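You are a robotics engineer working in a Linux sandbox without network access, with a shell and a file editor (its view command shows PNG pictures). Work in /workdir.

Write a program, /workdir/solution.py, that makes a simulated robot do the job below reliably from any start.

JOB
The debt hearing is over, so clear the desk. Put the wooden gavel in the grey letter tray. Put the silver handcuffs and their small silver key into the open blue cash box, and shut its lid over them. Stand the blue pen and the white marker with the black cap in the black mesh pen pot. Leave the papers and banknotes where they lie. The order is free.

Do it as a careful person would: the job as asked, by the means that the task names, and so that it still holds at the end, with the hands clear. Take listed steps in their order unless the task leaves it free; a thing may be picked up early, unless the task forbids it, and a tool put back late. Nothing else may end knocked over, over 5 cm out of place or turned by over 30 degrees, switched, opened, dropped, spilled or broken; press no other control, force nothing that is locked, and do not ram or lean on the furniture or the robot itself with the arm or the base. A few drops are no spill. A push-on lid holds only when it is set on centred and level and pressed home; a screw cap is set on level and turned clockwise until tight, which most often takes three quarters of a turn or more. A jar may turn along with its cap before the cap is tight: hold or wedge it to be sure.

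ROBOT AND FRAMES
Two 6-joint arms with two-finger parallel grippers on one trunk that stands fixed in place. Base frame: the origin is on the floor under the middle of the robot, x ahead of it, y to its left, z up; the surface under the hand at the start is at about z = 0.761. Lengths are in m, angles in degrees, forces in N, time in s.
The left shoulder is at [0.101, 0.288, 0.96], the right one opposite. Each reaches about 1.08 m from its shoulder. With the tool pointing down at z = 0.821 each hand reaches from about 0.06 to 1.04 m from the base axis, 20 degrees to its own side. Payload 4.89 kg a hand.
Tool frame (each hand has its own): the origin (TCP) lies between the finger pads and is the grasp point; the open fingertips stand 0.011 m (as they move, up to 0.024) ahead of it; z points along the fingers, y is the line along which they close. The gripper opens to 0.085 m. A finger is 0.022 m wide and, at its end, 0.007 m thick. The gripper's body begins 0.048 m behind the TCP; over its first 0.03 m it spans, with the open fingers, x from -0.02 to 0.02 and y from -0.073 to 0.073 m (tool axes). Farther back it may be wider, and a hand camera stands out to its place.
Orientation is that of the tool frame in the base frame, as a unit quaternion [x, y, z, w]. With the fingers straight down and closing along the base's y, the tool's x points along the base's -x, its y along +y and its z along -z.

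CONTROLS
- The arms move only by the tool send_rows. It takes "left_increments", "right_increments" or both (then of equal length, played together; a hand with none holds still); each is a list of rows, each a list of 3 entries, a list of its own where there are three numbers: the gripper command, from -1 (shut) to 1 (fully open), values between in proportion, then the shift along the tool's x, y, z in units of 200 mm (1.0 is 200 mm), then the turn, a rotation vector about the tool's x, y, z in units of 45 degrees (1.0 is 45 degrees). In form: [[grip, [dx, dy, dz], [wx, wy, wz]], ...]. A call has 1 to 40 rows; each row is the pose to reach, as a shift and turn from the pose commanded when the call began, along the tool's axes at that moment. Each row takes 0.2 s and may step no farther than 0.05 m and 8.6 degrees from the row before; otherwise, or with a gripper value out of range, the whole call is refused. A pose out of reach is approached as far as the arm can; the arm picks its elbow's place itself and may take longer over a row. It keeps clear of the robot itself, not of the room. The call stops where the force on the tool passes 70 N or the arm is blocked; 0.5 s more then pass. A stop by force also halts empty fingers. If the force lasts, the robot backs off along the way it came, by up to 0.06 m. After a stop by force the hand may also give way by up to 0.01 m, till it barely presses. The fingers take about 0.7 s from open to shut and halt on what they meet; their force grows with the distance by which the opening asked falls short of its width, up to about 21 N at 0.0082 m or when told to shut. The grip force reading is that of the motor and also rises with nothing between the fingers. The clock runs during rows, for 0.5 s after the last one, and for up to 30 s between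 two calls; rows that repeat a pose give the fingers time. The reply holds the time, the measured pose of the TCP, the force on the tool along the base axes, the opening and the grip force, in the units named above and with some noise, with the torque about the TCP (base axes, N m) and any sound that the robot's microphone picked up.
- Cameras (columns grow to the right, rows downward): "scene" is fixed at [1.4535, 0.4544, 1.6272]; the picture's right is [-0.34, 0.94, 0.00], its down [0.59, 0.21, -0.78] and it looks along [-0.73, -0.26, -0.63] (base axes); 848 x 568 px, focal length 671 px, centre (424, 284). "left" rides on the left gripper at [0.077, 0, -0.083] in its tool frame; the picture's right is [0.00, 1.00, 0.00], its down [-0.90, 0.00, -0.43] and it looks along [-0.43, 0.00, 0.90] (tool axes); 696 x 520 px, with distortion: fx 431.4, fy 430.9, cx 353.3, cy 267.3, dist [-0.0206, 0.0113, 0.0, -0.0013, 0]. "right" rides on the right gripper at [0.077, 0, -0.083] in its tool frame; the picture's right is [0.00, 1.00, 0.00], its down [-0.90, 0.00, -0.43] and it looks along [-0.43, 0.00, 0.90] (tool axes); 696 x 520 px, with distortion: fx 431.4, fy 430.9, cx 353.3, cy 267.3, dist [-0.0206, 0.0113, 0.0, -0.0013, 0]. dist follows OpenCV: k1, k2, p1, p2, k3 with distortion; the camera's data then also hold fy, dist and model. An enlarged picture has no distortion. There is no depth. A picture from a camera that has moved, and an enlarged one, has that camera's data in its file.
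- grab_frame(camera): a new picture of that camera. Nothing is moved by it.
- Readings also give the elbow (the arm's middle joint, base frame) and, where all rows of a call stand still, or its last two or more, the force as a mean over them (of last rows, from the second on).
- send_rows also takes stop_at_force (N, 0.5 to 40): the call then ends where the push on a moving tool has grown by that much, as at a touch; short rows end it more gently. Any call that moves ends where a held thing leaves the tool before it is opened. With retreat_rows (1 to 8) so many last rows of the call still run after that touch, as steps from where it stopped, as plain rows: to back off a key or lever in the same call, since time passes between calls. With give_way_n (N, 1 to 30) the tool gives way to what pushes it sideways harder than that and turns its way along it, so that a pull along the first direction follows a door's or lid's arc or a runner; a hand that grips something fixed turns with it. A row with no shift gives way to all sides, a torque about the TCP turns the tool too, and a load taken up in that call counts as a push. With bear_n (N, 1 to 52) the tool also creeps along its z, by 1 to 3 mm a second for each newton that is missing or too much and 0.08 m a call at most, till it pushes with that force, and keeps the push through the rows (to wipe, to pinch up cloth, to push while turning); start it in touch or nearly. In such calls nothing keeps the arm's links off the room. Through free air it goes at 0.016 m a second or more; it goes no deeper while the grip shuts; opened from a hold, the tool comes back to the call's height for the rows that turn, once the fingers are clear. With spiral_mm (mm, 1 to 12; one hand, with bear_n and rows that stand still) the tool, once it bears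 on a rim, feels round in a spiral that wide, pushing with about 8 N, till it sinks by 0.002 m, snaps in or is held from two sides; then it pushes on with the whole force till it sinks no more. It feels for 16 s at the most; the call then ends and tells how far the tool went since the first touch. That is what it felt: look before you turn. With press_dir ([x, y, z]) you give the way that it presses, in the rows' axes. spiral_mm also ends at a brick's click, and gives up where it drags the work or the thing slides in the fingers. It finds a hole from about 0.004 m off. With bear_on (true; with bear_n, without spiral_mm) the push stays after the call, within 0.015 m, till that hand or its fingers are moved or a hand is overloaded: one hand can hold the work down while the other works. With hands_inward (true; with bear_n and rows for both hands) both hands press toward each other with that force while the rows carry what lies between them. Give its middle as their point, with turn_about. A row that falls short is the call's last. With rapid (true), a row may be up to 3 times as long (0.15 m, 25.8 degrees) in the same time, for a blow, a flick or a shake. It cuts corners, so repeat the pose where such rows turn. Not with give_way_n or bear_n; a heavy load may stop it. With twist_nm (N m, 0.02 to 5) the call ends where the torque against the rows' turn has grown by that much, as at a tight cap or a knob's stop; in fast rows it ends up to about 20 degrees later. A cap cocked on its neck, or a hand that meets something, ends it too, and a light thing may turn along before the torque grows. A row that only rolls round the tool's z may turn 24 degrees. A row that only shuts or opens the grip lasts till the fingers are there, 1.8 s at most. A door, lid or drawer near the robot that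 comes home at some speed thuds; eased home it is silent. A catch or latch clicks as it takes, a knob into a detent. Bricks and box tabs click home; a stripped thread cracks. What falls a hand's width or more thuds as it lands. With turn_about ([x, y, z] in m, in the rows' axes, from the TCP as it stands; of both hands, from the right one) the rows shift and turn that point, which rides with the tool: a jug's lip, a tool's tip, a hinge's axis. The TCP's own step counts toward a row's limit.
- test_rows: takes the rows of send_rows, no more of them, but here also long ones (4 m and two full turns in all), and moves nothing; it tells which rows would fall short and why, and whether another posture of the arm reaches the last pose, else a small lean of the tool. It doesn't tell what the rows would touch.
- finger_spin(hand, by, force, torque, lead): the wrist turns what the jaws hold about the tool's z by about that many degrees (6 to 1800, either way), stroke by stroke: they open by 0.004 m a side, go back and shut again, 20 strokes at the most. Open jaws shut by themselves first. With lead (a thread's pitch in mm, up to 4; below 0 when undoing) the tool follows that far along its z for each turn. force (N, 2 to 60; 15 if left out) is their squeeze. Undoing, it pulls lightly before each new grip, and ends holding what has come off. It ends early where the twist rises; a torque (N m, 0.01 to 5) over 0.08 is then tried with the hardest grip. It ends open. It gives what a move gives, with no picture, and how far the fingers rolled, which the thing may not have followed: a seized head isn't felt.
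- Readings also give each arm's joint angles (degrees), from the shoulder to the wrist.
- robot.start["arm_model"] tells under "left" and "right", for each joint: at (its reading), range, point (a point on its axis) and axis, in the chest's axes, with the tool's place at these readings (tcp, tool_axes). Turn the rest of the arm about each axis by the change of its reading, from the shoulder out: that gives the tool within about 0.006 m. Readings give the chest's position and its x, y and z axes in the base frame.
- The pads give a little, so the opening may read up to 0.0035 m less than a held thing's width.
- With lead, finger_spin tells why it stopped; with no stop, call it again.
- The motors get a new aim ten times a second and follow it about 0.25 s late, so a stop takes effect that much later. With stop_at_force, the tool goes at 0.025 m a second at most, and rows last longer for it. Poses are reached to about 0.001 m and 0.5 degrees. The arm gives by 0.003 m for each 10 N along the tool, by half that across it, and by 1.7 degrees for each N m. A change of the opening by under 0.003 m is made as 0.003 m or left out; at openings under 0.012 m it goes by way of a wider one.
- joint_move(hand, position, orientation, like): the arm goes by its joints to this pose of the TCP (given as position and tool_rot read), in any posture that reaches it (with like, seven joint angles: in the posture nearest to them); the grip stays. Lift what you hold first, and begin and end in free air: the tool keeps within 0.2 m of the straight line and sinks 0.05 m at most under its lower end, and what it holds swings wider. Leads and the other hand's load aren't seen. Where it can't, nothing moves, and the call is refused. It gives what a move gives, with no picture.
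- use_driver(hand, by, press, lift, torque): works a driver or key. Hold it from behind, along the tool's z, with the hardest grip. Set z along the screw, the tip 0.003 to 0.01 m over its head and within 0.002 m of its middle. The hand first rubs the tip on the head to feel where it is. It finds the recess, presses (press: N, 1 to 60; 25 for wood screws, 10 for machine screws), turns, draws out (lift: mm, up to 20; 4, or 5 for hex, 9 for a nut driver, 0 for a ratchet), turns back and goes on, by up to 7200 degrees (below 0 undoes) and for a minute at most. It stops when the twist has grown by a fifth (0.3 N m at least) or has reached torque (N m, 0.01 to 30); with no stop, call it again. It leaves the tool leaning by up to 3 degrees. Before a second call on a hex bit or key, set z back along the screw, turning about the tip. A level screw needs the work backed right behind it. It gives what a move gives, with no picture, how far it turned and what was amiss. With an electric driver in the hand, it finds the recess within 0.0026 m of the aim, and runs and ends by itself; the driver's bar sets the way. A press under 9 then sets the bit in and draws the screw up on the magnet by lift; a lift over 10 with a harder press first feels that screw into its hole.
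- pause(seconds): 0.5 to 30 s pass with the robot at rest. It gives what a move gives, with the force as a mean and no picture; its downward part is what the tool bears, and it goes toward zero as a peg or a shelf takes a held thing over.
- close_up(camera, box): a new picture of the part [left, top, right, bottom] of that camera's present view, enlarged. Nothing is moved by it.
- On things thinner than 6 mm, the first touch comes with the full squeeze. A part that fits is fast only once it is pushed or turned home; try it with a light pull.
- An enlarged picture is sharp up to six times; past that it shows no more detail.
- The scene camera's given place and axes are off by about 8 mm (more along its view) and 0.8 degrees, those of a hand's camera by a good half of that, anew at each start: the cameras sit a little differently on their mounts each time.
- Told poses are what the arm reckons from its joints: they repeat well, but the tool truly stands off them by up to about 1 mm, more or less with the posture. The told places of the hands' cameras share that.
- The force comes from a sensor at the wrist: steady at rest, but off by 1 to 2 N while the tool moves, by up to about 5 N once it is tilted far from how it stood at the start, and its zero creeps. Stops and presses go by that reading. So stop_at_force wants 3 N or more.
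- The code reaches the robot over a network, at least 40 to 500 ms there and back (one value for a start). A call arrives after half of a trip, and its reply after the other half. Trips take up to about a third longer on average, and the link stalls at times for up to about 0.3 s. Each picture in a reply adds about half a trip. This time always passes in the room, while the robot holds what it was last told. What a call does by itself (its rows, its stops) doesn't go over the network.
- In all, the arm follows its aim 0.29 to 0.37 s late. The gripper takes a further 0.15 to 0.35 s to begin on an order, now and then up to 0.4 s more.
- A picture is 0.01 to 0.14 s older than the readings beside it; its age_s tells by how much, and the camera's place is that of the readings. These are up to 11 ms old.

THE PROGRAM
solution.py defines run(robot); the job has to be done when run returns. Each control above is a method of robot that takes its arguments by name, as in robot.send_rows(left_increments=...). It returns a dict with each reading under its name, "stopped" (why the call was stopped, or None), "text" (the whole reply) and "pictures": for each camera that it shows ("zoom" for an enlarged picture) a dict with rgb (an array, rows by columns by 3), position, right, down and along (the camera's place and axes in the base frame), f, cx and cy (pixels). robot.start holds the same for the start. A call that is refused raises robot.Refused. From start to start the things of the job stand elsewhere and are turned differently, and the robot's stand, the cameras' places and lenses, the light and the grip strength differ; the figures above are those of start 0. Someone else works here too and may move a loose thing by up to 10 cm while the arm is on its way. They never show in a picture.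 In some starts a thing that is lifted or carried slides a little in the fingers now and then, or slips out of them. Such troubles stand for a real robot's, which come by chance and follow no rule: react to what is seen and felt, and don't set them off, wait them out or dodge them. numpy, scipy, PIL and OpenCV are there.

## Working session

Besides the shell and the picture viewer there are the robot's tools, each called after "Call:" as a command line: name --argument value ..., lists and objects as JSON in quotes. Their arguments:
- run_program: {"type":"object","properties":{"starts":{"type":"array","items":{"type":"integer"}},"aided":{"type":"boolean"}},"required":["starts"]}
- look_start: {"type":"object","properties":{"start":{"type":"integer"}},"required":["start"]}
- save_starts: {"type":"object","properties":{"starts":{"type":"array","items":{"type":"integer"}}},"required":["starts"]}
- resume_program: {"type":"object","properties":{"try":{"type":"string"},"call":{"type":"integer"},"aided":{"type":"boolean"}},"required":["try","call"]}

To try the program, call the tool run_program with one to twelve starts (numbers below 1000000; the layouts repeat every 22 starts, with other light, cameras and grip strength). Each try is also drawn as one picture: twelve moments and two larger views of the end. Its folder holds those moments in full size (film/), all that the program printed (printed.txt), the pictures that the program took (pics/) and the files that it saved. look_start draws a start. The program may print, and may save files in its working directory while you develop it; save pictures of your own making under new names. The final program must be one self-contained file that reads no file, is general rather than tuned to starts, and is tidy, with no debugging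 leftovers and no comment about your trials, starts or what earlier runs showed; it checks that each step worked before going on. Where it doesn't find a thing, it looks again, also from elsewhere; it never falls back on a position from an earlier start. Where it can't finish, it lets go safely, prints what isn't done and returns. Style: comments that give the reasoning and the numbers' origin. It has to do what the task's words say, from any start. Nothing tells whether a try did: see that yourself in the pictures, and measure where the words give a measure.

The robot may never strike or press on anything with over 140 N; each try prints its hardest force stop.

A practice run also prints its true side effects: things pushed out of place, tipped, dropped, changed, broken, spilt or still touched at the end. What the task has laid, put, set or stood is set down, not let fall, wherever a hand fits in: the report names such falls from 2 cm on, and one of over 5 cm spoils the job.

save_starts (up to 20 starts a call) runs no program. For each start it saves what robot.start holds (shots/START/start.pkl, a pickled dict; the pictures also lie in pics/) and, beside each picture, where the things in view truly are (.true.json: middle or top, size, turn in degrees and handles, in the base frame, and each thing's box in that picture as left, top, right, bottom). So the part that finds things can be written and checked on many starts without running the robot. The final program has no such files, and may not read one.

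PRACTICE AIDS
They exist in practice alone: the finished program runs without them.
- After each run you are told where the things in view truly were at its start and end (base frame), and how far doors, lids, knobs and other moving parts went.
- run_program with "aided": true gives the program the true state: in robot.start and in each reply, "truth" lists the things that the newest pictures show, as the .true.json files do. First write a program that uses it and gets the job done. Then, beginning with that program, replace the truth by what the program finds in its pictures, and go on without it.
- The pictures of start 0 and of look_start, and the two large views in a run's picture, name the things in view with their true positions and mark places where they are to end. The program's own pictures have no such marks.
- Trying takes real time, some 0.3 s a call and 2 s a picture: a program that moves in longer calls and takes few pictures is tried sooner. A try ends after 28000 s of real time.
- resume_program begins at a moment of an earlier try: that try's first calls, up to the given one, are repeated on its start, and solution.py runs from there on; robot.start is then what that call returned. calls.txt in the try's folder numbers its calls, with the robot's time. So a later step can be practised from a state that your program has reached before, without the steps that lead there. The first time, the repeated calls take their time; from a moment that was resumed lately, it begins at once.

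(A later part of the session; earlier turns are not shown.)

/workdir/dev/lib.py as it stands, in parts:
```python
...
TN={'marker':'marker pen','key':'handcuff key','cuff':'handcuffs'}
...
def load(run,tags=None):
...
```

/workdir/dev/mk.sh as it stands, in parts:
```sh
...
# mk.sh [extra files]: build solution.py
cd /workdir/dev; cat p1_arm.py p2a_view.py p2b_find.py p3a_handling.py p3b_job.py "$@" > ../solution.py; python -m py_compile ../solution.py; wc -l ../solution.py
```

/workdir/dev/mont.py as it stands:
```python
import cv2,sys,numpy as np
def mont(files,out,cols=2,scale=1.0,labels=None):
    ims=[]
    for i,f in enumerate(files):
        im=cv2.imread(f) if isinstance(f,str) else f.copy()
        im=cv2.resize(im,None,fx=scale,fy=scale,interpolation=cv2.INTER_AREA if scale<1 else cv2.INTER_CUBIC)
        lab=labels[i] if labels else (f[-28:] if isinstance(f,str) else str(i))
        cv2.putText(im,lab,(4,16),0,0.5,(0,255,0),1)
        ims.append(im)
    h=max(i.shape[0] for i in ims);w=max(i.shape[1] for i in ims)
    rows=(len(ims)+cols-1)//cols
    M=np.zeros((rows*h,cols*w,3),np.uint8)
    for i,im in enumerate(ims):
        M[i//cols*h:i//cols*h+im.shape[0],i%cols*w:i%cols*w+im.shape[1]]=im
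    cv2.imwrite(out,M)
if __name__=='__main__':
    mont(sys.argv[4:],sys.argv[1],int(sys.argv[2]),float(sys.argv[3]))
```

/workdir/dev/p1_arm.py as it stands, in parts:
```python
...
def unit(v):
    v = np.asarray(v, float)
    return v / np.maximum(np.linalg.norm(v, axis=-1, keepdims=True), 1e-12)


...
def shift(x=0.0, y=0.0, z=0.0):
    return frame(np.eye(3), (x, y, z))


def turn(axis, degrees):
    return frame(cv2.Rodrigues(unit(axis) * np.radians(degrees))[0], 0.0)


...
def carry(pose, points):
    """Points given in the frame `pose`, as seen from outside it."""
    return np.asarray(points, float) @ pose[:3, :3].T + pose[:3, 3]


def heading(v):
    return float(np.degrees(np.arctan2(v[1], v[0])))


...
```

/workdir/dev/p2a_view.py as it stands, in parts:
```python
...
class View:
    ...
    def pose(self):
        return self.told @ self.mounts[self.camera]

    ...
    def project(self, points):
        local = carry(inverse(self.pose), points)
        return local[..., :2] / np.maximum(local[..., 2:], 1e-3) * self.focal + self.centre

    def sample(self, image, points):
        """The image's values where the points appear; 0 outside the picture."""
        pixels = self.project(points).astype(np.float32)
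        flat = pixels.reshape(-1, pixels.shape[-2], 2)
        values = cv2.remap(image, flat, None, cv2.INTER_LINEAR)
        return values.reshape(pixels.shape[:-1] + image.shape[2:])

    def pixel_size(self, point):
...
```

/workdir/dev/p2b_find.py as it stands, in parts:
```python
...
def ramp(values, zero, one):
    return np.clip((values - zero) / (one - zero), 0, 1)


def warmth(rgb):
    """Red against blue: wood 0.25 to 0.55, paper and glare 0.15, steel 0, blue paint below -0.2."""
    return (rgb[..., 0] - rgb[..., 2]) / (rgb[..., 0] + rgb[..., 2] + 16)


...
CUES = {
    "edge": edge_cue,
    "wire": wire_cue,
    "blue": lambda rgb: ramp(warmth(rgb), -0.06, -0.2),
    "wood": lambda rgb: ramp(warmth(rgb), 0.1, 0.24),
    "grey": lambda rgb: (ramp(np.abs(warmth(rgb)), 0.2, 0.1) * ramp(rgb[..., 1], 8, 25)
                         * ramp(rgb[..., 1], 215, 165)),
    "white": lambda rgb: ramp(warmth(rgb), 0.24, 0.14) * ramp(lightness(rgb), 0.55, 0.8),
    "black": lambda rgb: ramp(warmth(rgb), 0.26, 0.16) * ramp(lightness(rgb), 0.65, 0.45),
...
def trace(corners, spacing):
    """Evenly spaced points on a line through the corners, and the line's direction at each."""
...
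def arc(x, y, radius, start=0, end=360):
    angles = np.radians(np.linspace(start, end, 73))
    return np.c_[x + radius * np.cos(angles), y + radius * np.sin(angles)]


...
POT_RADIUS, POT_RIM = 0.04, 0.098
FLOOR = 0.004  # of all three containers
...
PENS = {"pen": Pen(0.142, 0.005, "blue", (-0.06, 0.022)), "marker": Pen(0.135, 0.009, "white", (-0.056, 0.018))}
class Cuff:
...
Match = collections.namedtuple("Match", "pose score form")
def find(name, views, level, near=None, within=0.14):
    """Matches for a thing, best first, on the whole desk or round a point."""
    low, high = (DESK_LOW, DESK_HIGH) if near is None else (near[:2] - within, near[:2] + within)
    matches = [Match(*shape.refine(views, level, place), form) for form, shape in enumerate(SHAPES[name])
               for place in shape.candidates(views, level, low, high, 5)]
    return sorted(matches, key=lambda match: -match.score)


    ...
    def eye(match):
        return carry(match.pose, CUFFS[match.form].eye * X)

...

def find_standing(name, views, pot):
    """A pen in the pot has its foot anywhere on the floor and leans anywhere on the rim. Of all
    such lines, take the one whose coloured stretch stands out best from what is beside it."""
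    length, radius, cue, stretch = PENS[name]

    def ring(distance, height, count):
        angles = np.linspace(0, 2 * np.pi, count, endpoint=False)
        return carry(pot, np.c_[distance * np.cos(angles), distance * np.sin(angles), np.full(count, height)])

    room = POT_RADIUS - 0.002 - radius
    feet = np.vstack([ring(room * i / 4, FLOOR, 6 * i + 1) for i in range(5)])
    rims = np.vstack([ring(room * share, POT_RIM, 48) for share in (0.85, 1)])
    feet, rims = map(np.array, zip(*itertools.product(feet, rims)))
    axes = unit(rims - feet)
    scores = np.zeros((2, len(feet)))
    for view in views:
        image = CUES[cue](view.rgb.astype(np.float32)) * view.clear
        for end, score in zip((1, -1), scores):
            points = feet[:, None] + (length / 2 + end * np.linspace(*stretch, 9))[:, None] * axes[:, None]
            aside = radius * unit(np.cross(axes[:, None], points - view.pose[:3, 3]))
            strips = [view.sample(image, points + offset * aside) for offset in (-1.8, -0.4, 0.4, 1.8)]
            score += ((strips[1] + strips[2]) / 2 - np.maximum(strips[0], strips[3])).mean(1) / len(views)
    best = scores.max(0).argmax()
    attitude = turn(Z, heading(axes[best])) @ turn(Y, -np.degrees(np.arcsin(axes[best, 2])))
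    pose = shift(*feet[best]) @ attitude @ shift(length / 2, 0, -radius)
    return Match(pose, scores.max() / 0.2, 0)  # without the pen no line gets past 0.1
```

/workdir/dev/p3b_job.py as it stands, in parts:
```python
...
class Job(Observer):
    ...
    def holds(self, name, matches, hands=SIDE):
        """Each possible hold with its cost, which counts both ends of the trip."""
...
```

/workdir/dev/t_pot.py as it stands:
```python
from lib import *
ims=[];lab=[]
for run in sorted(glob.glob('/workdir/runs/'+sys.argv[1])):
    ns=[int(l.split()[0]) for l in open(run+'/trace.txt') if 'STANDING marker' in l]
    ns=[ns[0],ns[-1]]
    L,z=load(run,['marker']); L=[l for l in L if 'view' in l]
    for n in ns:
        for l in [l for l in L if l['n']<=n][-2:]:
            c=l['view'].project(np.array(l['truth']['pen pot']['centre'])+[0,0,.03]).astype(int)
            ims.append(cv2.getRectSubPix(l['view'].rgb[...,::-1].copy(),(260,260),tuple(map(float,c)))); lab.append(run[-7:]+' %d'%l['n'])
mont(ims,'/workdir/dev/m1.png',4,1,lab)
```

View /workdir/dev/m1.png

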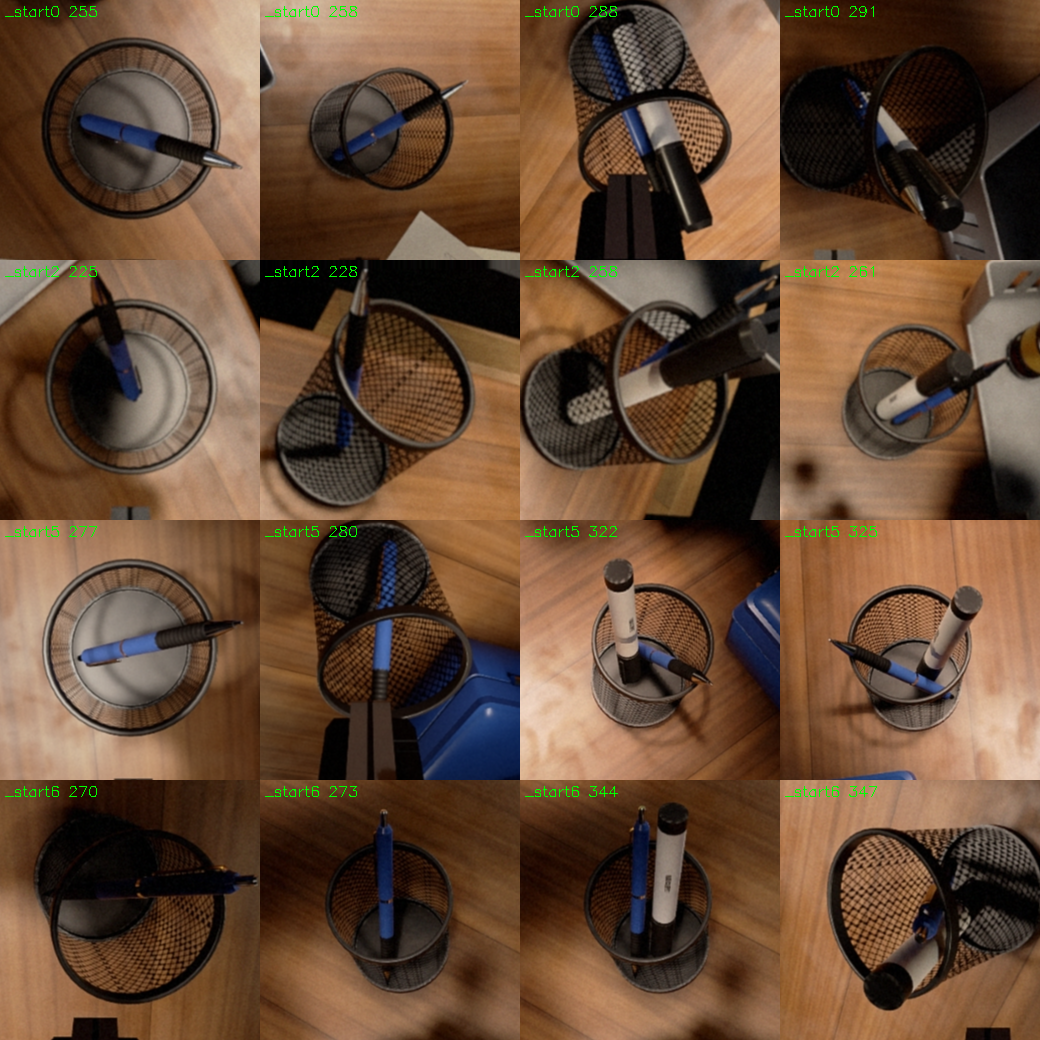

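View /workdir/dev/cuffs_ortho.png

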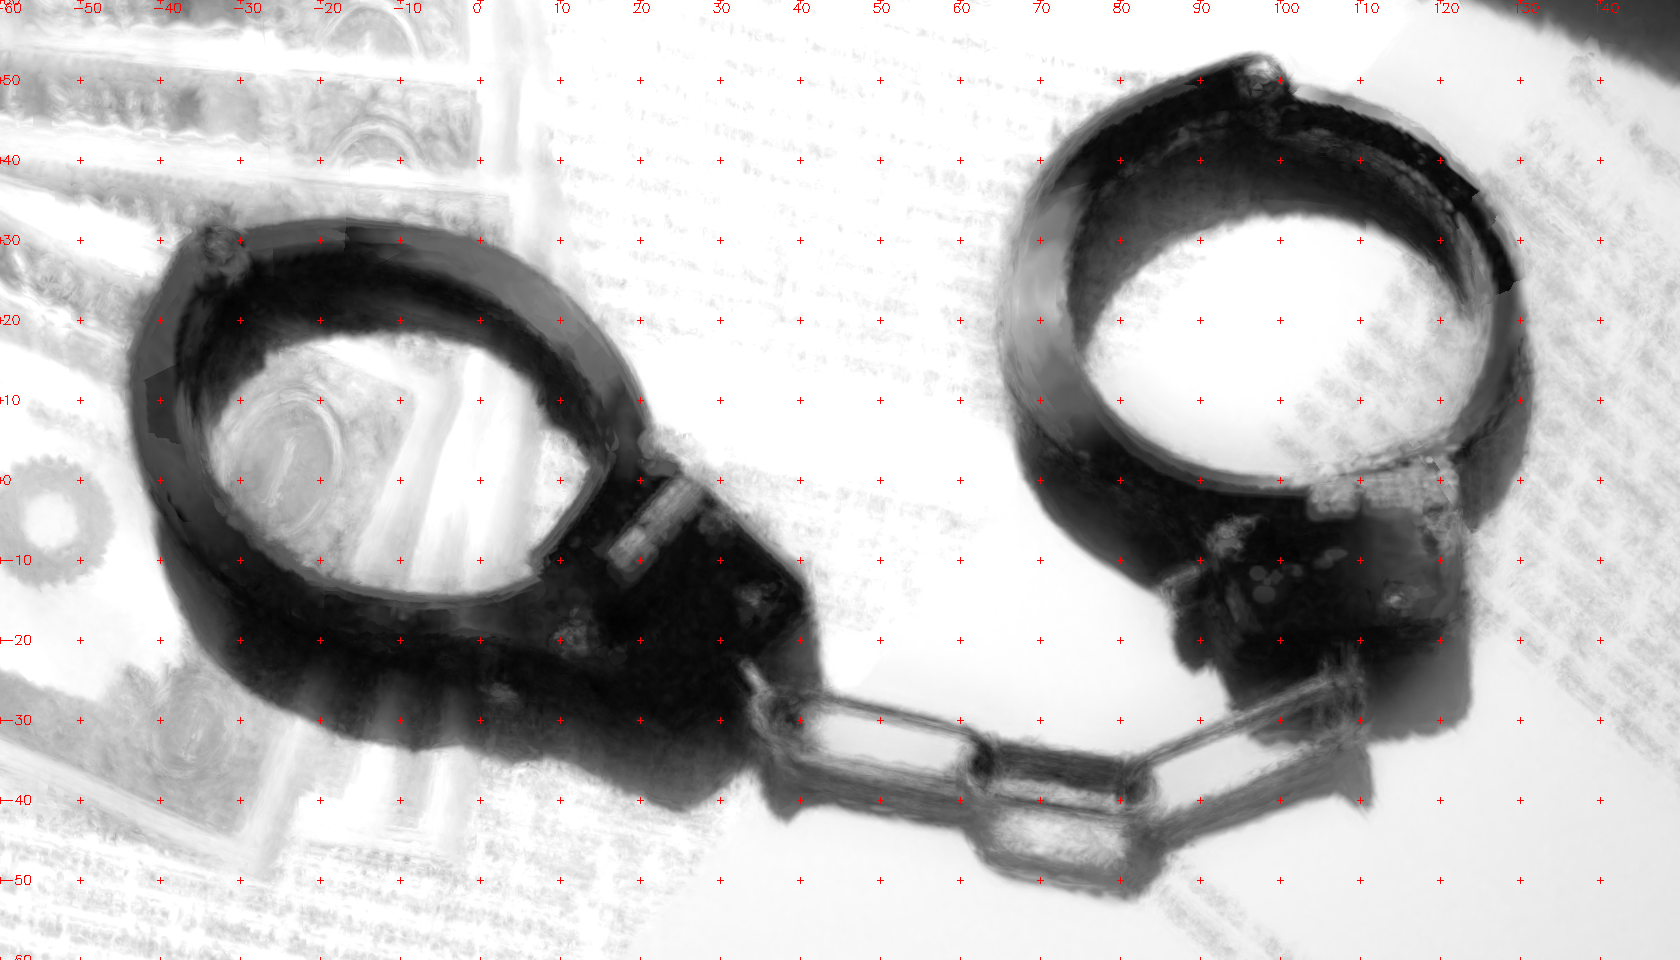

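```bash
cd /workdir/dev && cat > t_crop.py <<'EOF'
from lib import *
# t_crop.py truthname size cols RUN:n,n,n ...   (crops round a thing's true place)
ims=[];lab=[]; name,size,cols=sys.argv[1],int(sys.argv[2]),int(sys.argv[3])
for a in sys.argv[4:]:
    run,ns=a.split(':'); ns=list(map(int,ns.split(',')))
    for l in load(run)[0]:
        if l['n'] in ns and 'view' in l:
            c=l['view'].project(np.array(l['truth'][name]['centre']))
            ims.append(cv2.getRectSubPix(l['view'].rgb[...,::-1].copy(),(size,size),tuple(map(float,c)))); lab.append(run[4:]+' %d'%l['n'])
mont(ims,'/workdir/dev/m1.png',cols,min(1,300/size),lab)
EOF
python t_crop.py handcuffs 400 4 015_start5:160,164,167,186 015_start0:185,188,191,139 015_start2:138,141 015_start6:169,172; grep -h "truth \(chain\|left\|right\)" ../runs/015_start5/trace.txt | head -12;  grep "FIND handcuffs" ../runs/015_start2/trace.txt | cut -c1-200
```

```text
33 survey   truth chain swivel [0.823, -0.024, 0.767] None None 2.2
40 gavel   truth chain link [0.813, -0.012, 0.767] None None 1.8
41 gavel   truth chain swivel [0.814, 0.047, 0.767] None None -5.5
41 gavel   truth chain link [0.81, 0.032, 0.766] None None 2.7
43 gavel   truth chain swivel [0.823, -0.024, 0.767] None None 2.2
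56 gavel   truth chain link [0.808, 0.01, 0.766] None None -2.0
71 gavel   truth chain link [0.81, 0.032, 0.766] None None 2.7
93 key   truth chain link [0.813, -0.012, 0.767] None None 1.8
107 key   truth chain link [0.808, 0.01, 0.766] None None -2.0
129 handcuffs   truth chain link [0.813, -0.012, 0.767] None None 1.8
133 handcuffs   truth chain link [0.808, 0.01, 0.766] None None -2.0
143 handcuffs   truth chain link [0.813, -0.012, 0.767] None None 1.8
36 survey FIND handcuffs l 12 (0.856 0.143 y-127 s1.25 f2) (0.868 0.032 y-170 s1.13 f0) (0.856 0.143 y-114 s1.05 f3) (0.869 0.032 y-19 s1.03 f1) true [0.849, 0.133, 0.769] -92.0 33.5s
110 handcuffs FIND handcuffs l 2 (0.855 0.143 y-130 s1.12 f2) (0.865 0.040 y-151 s0.96 f1) (0.860 0.041 y180 s0.86 f2) (0.857 0.142 y-130 s0.86 f0) true [0.849, 0.133, 0.769] -92.0 0.9s
113 handcuffs FIND handcuffs l 2 (0.868 0.034 y-170 s1.38 f0) (0.855 0.143 y-126 s1.10 f2) (0.858 0.144 y177 s1.04 f0) (0.869 0.036 y152 s1.03 f1) true [0.849, 0.133, 0.769] -92.0 0.7s
141 handcuffs FIND handcuffs l 2 (0.555 0.367 y114 s1.04 f1) (0.556 0.367 y71 s0.73 f2) (0.558 0.366 y92 s0.73 f3) (0.550 0.362 y128 s0.72 f0) true [0.577, 0.419, 0.776] 160.0 0.8s
144 handcuffs FIND handcuffs l 2 (0.515 0.318 y105 s0.84 f3) (0.515 0.319 y84 s0.78 f2) (0.551 0.359 y26 s0.66 f1) (0.549 0.360 y91 s0.65 f0) true [0.577, 0.419, 0.776] 160.0 0.8s
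147 handcuffs FIND handcuffs l 2 (0.555 0.367 y128 s0.85 f1) (0.585 0.414 y124 s0.81 f2) (0.556 0.366 y-3 s0.80 f0) (0.556 0.364 y14 s0.75 f2) true [0.577, 0.419, 0.776] 160.0 0.8s
153 handcuffs FIND handcuffs l 2 (0.555 0.365 y118 s0.94 f1) (0.552 0.364 y105 s0.82 f0) (0.557 0.362 y-0 s0.79 f2) (0.551 0.361 y108 s0.73 f3) true [0.577, 0.419, 0.776] 160.0 3.8s
160 handcuffs FIND handcuffs l 2 (0.556 0.366 y113 s1.08 f1) (0.553 0.363 y115 s0.76 f0) (0.556 0.365 y42 s0.75 f3) (0.553 0.362 y-176 s0.74 f2) true [0.577, 0.419, 0.776] 160.0 0.9s
```

View /workdir/dev/m1.png

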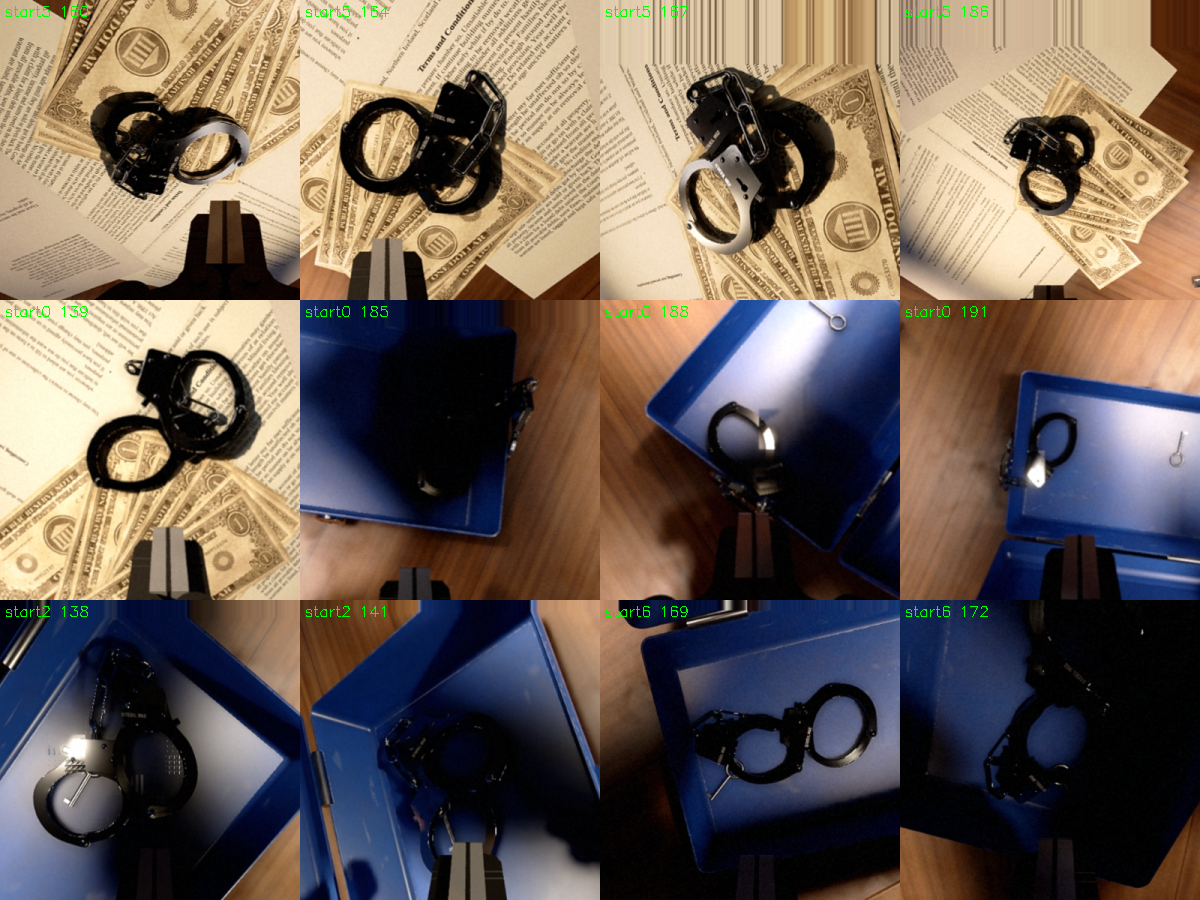

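```bash
cd /workdir/dev
python - <<'EOF'
s=open('p2b_find.py').read()
a=s.index('def find_standing')
s=s[:a]+'''def find_standing(name, views, pot):
    """A pen in the pot has its foot anywhere on the floor and leans anywhere on the rim. Of all
    such lines, take the one that best shows the pen's outline and its coloured stretch."""
    length, radius, colour, stretch = PENS[name]
    images = [{cue: CUES[cue](view.rgb.astype(np.float32)) * view.clear for cue in ("edge", "wood", colour)}
              for view in views]
    along = np.linspace(-0.46, 0.46, 24) * length
    coloured = (stretch[0] < along) & (along < stretch[1])

    def ends(lines):
        feet, rims = (carry(pot, np.c_[lines[:, i:i + 2], np.full(len(lines), z)]) for i, z in ((0, FLOOR), (2, POT_RIM)))
        return feet, unit(rims - feet)

    def tally(lines, end):
        feet, axes = ends(lines)
        points, total = feet[:, None] + (length / 2 + end * along)[:, None] * axes[:, None], 0
        for view, image in zip(views, images):
            aside = radius * unit(np.cross(axes[:, None], points - view.pose[:3, 3]))
            across = unit(view.project(points + aside) - view.project(points)) @ (1, -1j)
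            inside, beside, wood, edges = ([view.sample(image[cue], points + side * offset * aside) for side in (-1, 1)]
                                           for cue, offset in ((colour, 0.4), (colour, 1.8), ("wood", 0.4), ("edge", 1)))
            inside, edges = np.mean(inside, 0), np.real(edges * across ** 2)
            total += (0.5 * (edges.mean(0) + edges.min(0)).mean(1) - 0.3 * np.mean(wood, (0, 2))
                      + 0.5 * (inside - np.mean(beside, 0))[:, coloured].mean(1) - 0.3 * inside[:, ~coloured].mean(1))
        return total / len(views)

    room = POT_RADIUS - 0.002 - radius
    feet = np.vstack([arc(0, 0, room * share)[:-1:stride] for share, stride in ((0.15, 24), (0.45, 6), (0.75, 4), (1, 3))])
    lines = np.array([(*foot, *rim) for foot in feet for rim in arc(0, 0, room)[:-1]])
    fits = [(optimize.minimize(lambda line: -tally(line[None], end)[0], line, method="Nelder-Mead",
                               options={"initial_simplex": line + 0.003 * np.eye(5, 4), "xatol": 3e-4, "fatol": 0.01}))
            for end in (1, -1) for line in lines[np.argsort(-tally(lines, end))[:8]]]
    fit = min(fits, key=lambda fit: fit.fun)
    (foot,), (axis,) = ends(fit.x[None])
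    attitude = turn(Z, heading(axis)) @ turn(Y, -np.degrees(np.arcsin(axis[2])))
    return Match(shift(*foot) @ attitude @ shift(length / 2, 0, -radius), -fit.fun / 1, 0)
'''
open('p2b_find.py','w').write(s)
s=open('p2a_view.py').read()
s=s.replace('''        pixels = self.project(points).astype(np.float32)
        flat = pixels.reshape(-1, pixels.shape[-2], 2)
        values = cv2.remap(image, flat, None, cv2.INTER_LINEAR)
        return values.reshape(pixels.shape[:-1] + image.shape[2:])
''','''        pixels = self.project(points)
        return ndimage.map_coordinates(image, [pixels[..., 1], pixels[..., 0]], order=1)
''')
open('p2a_view.py','w').write(s)
EOF
grep -n "\.sample(" p*.py | cut -c1-80
cat > t_stand.py <<'EOF'
from lib import *
def one(run):
    out=[]
    ns=[int(l.split()[0]) for l in open(run+'/trace.txt') if 'STANDING' in l]
    L,z=load(run,['marker','pen']); L=[l for l in L if 'view' in l]
    for n in ns:
        ls=[l for l in L if l['n']<=n][-2:]; V=[l['view'] for l in ls]; T=ls[-1]['truth']
        pot=find('pen pot',V,z,np.array(T['pen pot']['centre']),.02)[0].pose
        for name in PENS:
            t=time.time(); m=find_standing(name,V,pot); c=np.array(T[TN.get(name,name)]['centre']); present=c[2]>z+.04
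            out.append((name,bool(present),round(m.score,2),round(np.linalg.norm(carry(m.pose,PENS[name].radius*Z)-c)*1000),run[-9:],n,time.time()-t))
    return out
if __name__=='__main__':
    from multiprocessing import Pool
    R=sum(Pool(2).map(one,sorted(sum((glob.glob('/workdir/runs/'+a) for a in sys.argv[1:]),[]))),[])
    for name in PENS:
        print(name,'present',[(r[2],r[3]) for r in sorted(R) if r[:2]==(name,True)][:30]); print('  absent',[r[2] for r in sorted(R) if r[:2]==(name,False)][-12:])
        print('  worst',[r[2:6] for r in sorted(R,key=lambda r:-r[3]) if r[:2]==(name,True)][:3])
    print(np.mean([r[-1] for r in R]))
EOF
python t_stand.py '015_*' | sed 's/np.float64(\([^)]*\))/\1/g'
```

```text
p2b_find.py:331:            inside, beside, wood, edges = ([view.sample(image[cu
pen present [(0.41, 5), (0.44, 1), (0.53, 2), (0.54, 2), (0.6, 3), (0.61, 2), (0.66, 2), (0.7, 3), (0.73, 3), (0.79, 1), (0.84, 2), (0.94, 1), (0.96, 11)]
  absent [-0.05, -0.05, 0.04, 0.15, 0.28]
  worst [(0.96, 11, '15_start6', 267), (0.41, 5, '15_start5', 274), (0.73, 3, '15_start5', 280)]
marker present [(0.22, 6), (0.44, 8), (0.46, 3), (0.76, 3)]
  absent [0.08, 0.09, 0.1, 0.1, 0.16, 0.21, 0.24, 0.32, 0.39, 0.4, 0.5, 0.58]
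  worst [(0.44, 8, '15_start2', 261), (0.22, 6, '15_start0', 291), (0.46, 3, '15_start5', 325)]
0.8735318515035841
```

```bash
cd /workdir/dev && python - <<'EOF'
s=open('p2b_find.py').read()
s=s.replace('''"white": lambda rgb: ramp(warmth(rgb), 0.24, 0.14) *''','''"white": lambda rgb: ramp(np.abs(warmth(rgb) - 0.05), 0.19, 0.09) *''')
s=s.replace('''        return total / len(views)

    room''','''        beyond = np.maximum(np.linalg.norm(lines.reshape(-1, 2, 2), axis=2) - room - 0.003, 0).sum(1)
        return total / len(views) - 100 * beyond

    room''')
open('p2b_find.py','w').write(s)
s=open('t_stand.py').read()
s=s.replace("print('  absent',[r[2] for","print('  absent',[(r[2],r[4][-1],r[5]) for")
open('t_stand.py','w').write(s)
EOF
python t_stand.py '015_*' | sed 's/np.float64(\([^)]*\))/\1/g'
```

```text
pen present [(0.38, 2), (0.45, 0), (0.46, 1), (0.5, 2), (0.55, 2), (0.58, 1), (0.66, 2), (0.7, 3), (0.75, 1), (0.79, 1), (0.81, 3), (0.94, 1), (0.96, 11)]
  absent [(-0.05, '0', 218), (-0.05, '5', 241), (0.04, '6', 229), (0.05, '2', 188), (0.28, '6', 202)]
  worst [(0.96, 11, '15_start6', 267), (0.7, 3, '15_start6', 273), (0.81, 3, '15_start6', 306)]
marker present [(0.2, 8), (0.45, 11), (0.47, 3), (0.73, 3)]
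  absent [(0.04, '0', 252), (0.08, '0', 218), (0.09, '6', 229), (0.15, '5', 280), (0.16, '5', 274), (0.19, '2', 228), (0.19, '2', 222), (0.36, '6', 202), (0.38, '6', 273), (0.44, '6', 306), (0.5, '0', 258), (0.51, '6', 267)]
  worst [(0.45, 11, '15_start2', 261), (0.2, 8, '15_start0', 291), (0.47, 3, '15_start5', 325)]
0.870221369796329
```

```bash
cd /workdir/dev && cat > t_stand2.py <<'EOF'
from lib import *
ims=[];lab=[]
for a in sys.argv[1:]:
    run,n,name=a.split(':'); n=int(n)
    L,z=load(run,['marker','pen']); ls=[l for l in L if 'view' in l and l['n']<=n][-2:]; V=[l['view'] for l in ls]; T=ls[-1]['truth']
    pot=find('pen pot',V,z,np.array(T['pen pot']['centre']),.02)[0].pose; m=find_standing(name,V,pot); Ln,r=PENS[name][:2]
    for v in V:
        im=v.rgb[...,::-1].copy(); p=v.project(carry(m.pose,[(-Ln/2,0,r),(Ln/2,0,r)])).astype(int); cv2.line(im,tuple(p[0]),tuple(p[1]),(0,255,0),1)
        c=v.project(pot[:3,3]+[0,0,.08]); ims.append(cv2.getRectSubPix(im,(260,260),tuple(map(float,c)))); lab.append(a[9:]+' %.2f'%m.score)
mont(ims,'/workdir/dev/m1.png',4,1,lab)
EOF
python t_stand2.py 015_start6:202:marker 015_start6:267:marker 015_start0:258:marker 015_start0:291:marker 015_start2:261:marker 015_start6:306:marker
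```

```text
(no output)
```

View /workdir/dev/m1.png

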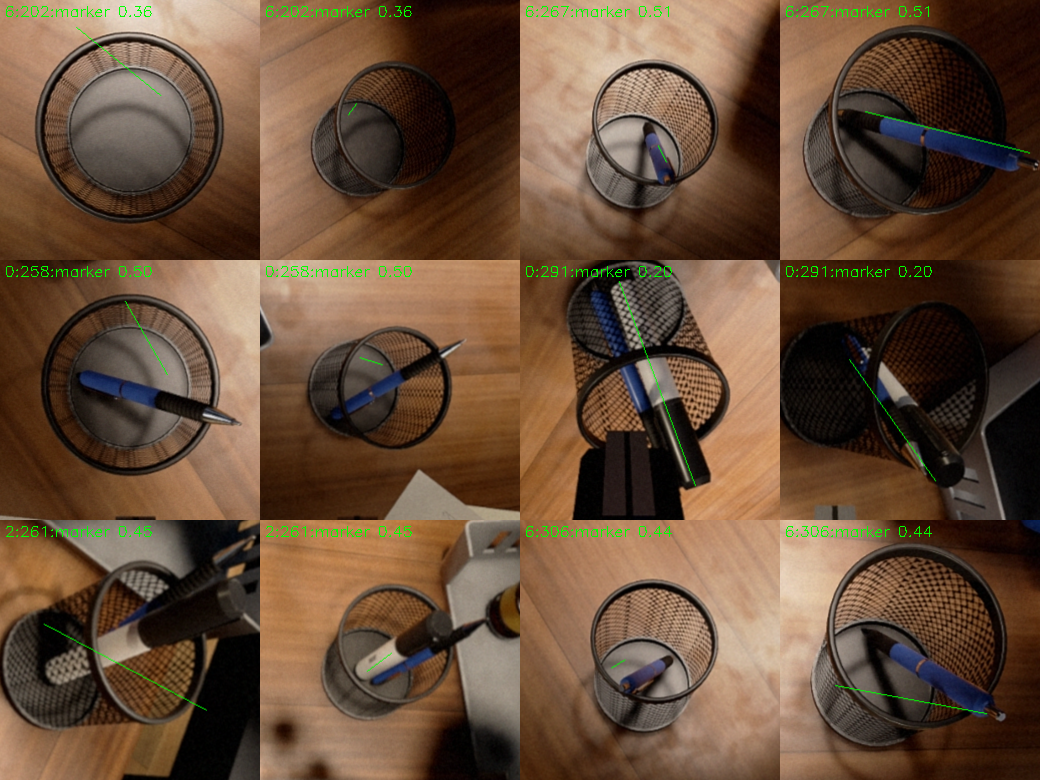

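```bash
cd /workdir/dev && python - <<'EOF'
s=open('p2b_find.py').read()
old=s[s.index("            aside = radius * unit(np.cross(axes[:, None]"):s.index("        beyond = np.maximum")]
new='''            slant = np.cross(axes[:, None], unit(points - view.pose[:3, 3]))
            aside = radius * unit(slant)
            across = unit(view.project(points + aside) - view.project(points)) @ (1, -1j)
            inside, beside, wood, edges = (
                np.array([view.sample(image[cue], points + side * offset * aside) for side in (-1, 1)])
                for cue, offset in ((colour, 0.45), (colour, 1.7), ("wood", 0.45), ("edge", 1)))
            edges, inside = (edges * across ** 2).real, inside.mean(0)
            marks = (edges.mean(0) + edges.min(0) - 0.6 * wood.mean(0)
                     + np.where(coloured, 2 * (inside - beside.mean(0)), -inside))
            # Seen end on, a line is a mere spot and proves nothing.
            total += (marks * ramp(np.linalg.norm(slant, axis=2), 0.1, 0.5)).mean(1)
'''
s=s.replace(old,new)
open('p2b_find.py','w').write(s)
EOF
python t_stand.py '015_*' | sed 's/np.float64(\([^)]*\))/\1/g'
```

```text
pen present [(0.98, 3), (1.01, 0), (1.15, 2), (1.15, 2), (1.18, 2), (1.27, 2), (1.37, 3), (1.39, 2), (1.58, 3), (1.61, 3), (1.76, 2), (1.8, 1), (2.14, 1)]
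  absent [(-0.12, '5', 241), (-0.11, '0', 218), (-0.03, '2', 188), (-0.03, '6', 229), (0.04, '6', 202)]
  worst [(0.98, 3, '15_start5', 274), (1.61, 3, '15_start6', 267), (1.58, 3, '15_start6', 273)]
marker present [(0.49, 4), (0.91, 3), (1.1, 3), (1.5, 2)]
  absent [(0.0, '5', 274), (0.04, '6', 229), (0.09, '0', 252), (0.09, '6', 273), (0.11, '2', 222), (0.12, '0', 218), (0.21, '6', 202), (0.27, '0', 258), (0.3, '5', 280), (0.33, '2', 228), (0.41, '6', 267), (0.47, '6', 306)]
  worst [(0.49, 4, '15_start0', 291), (1.1, 3, '15_start2', 261), (0.91, 3, '15_start5', 325)]
0.8601114352544149
```

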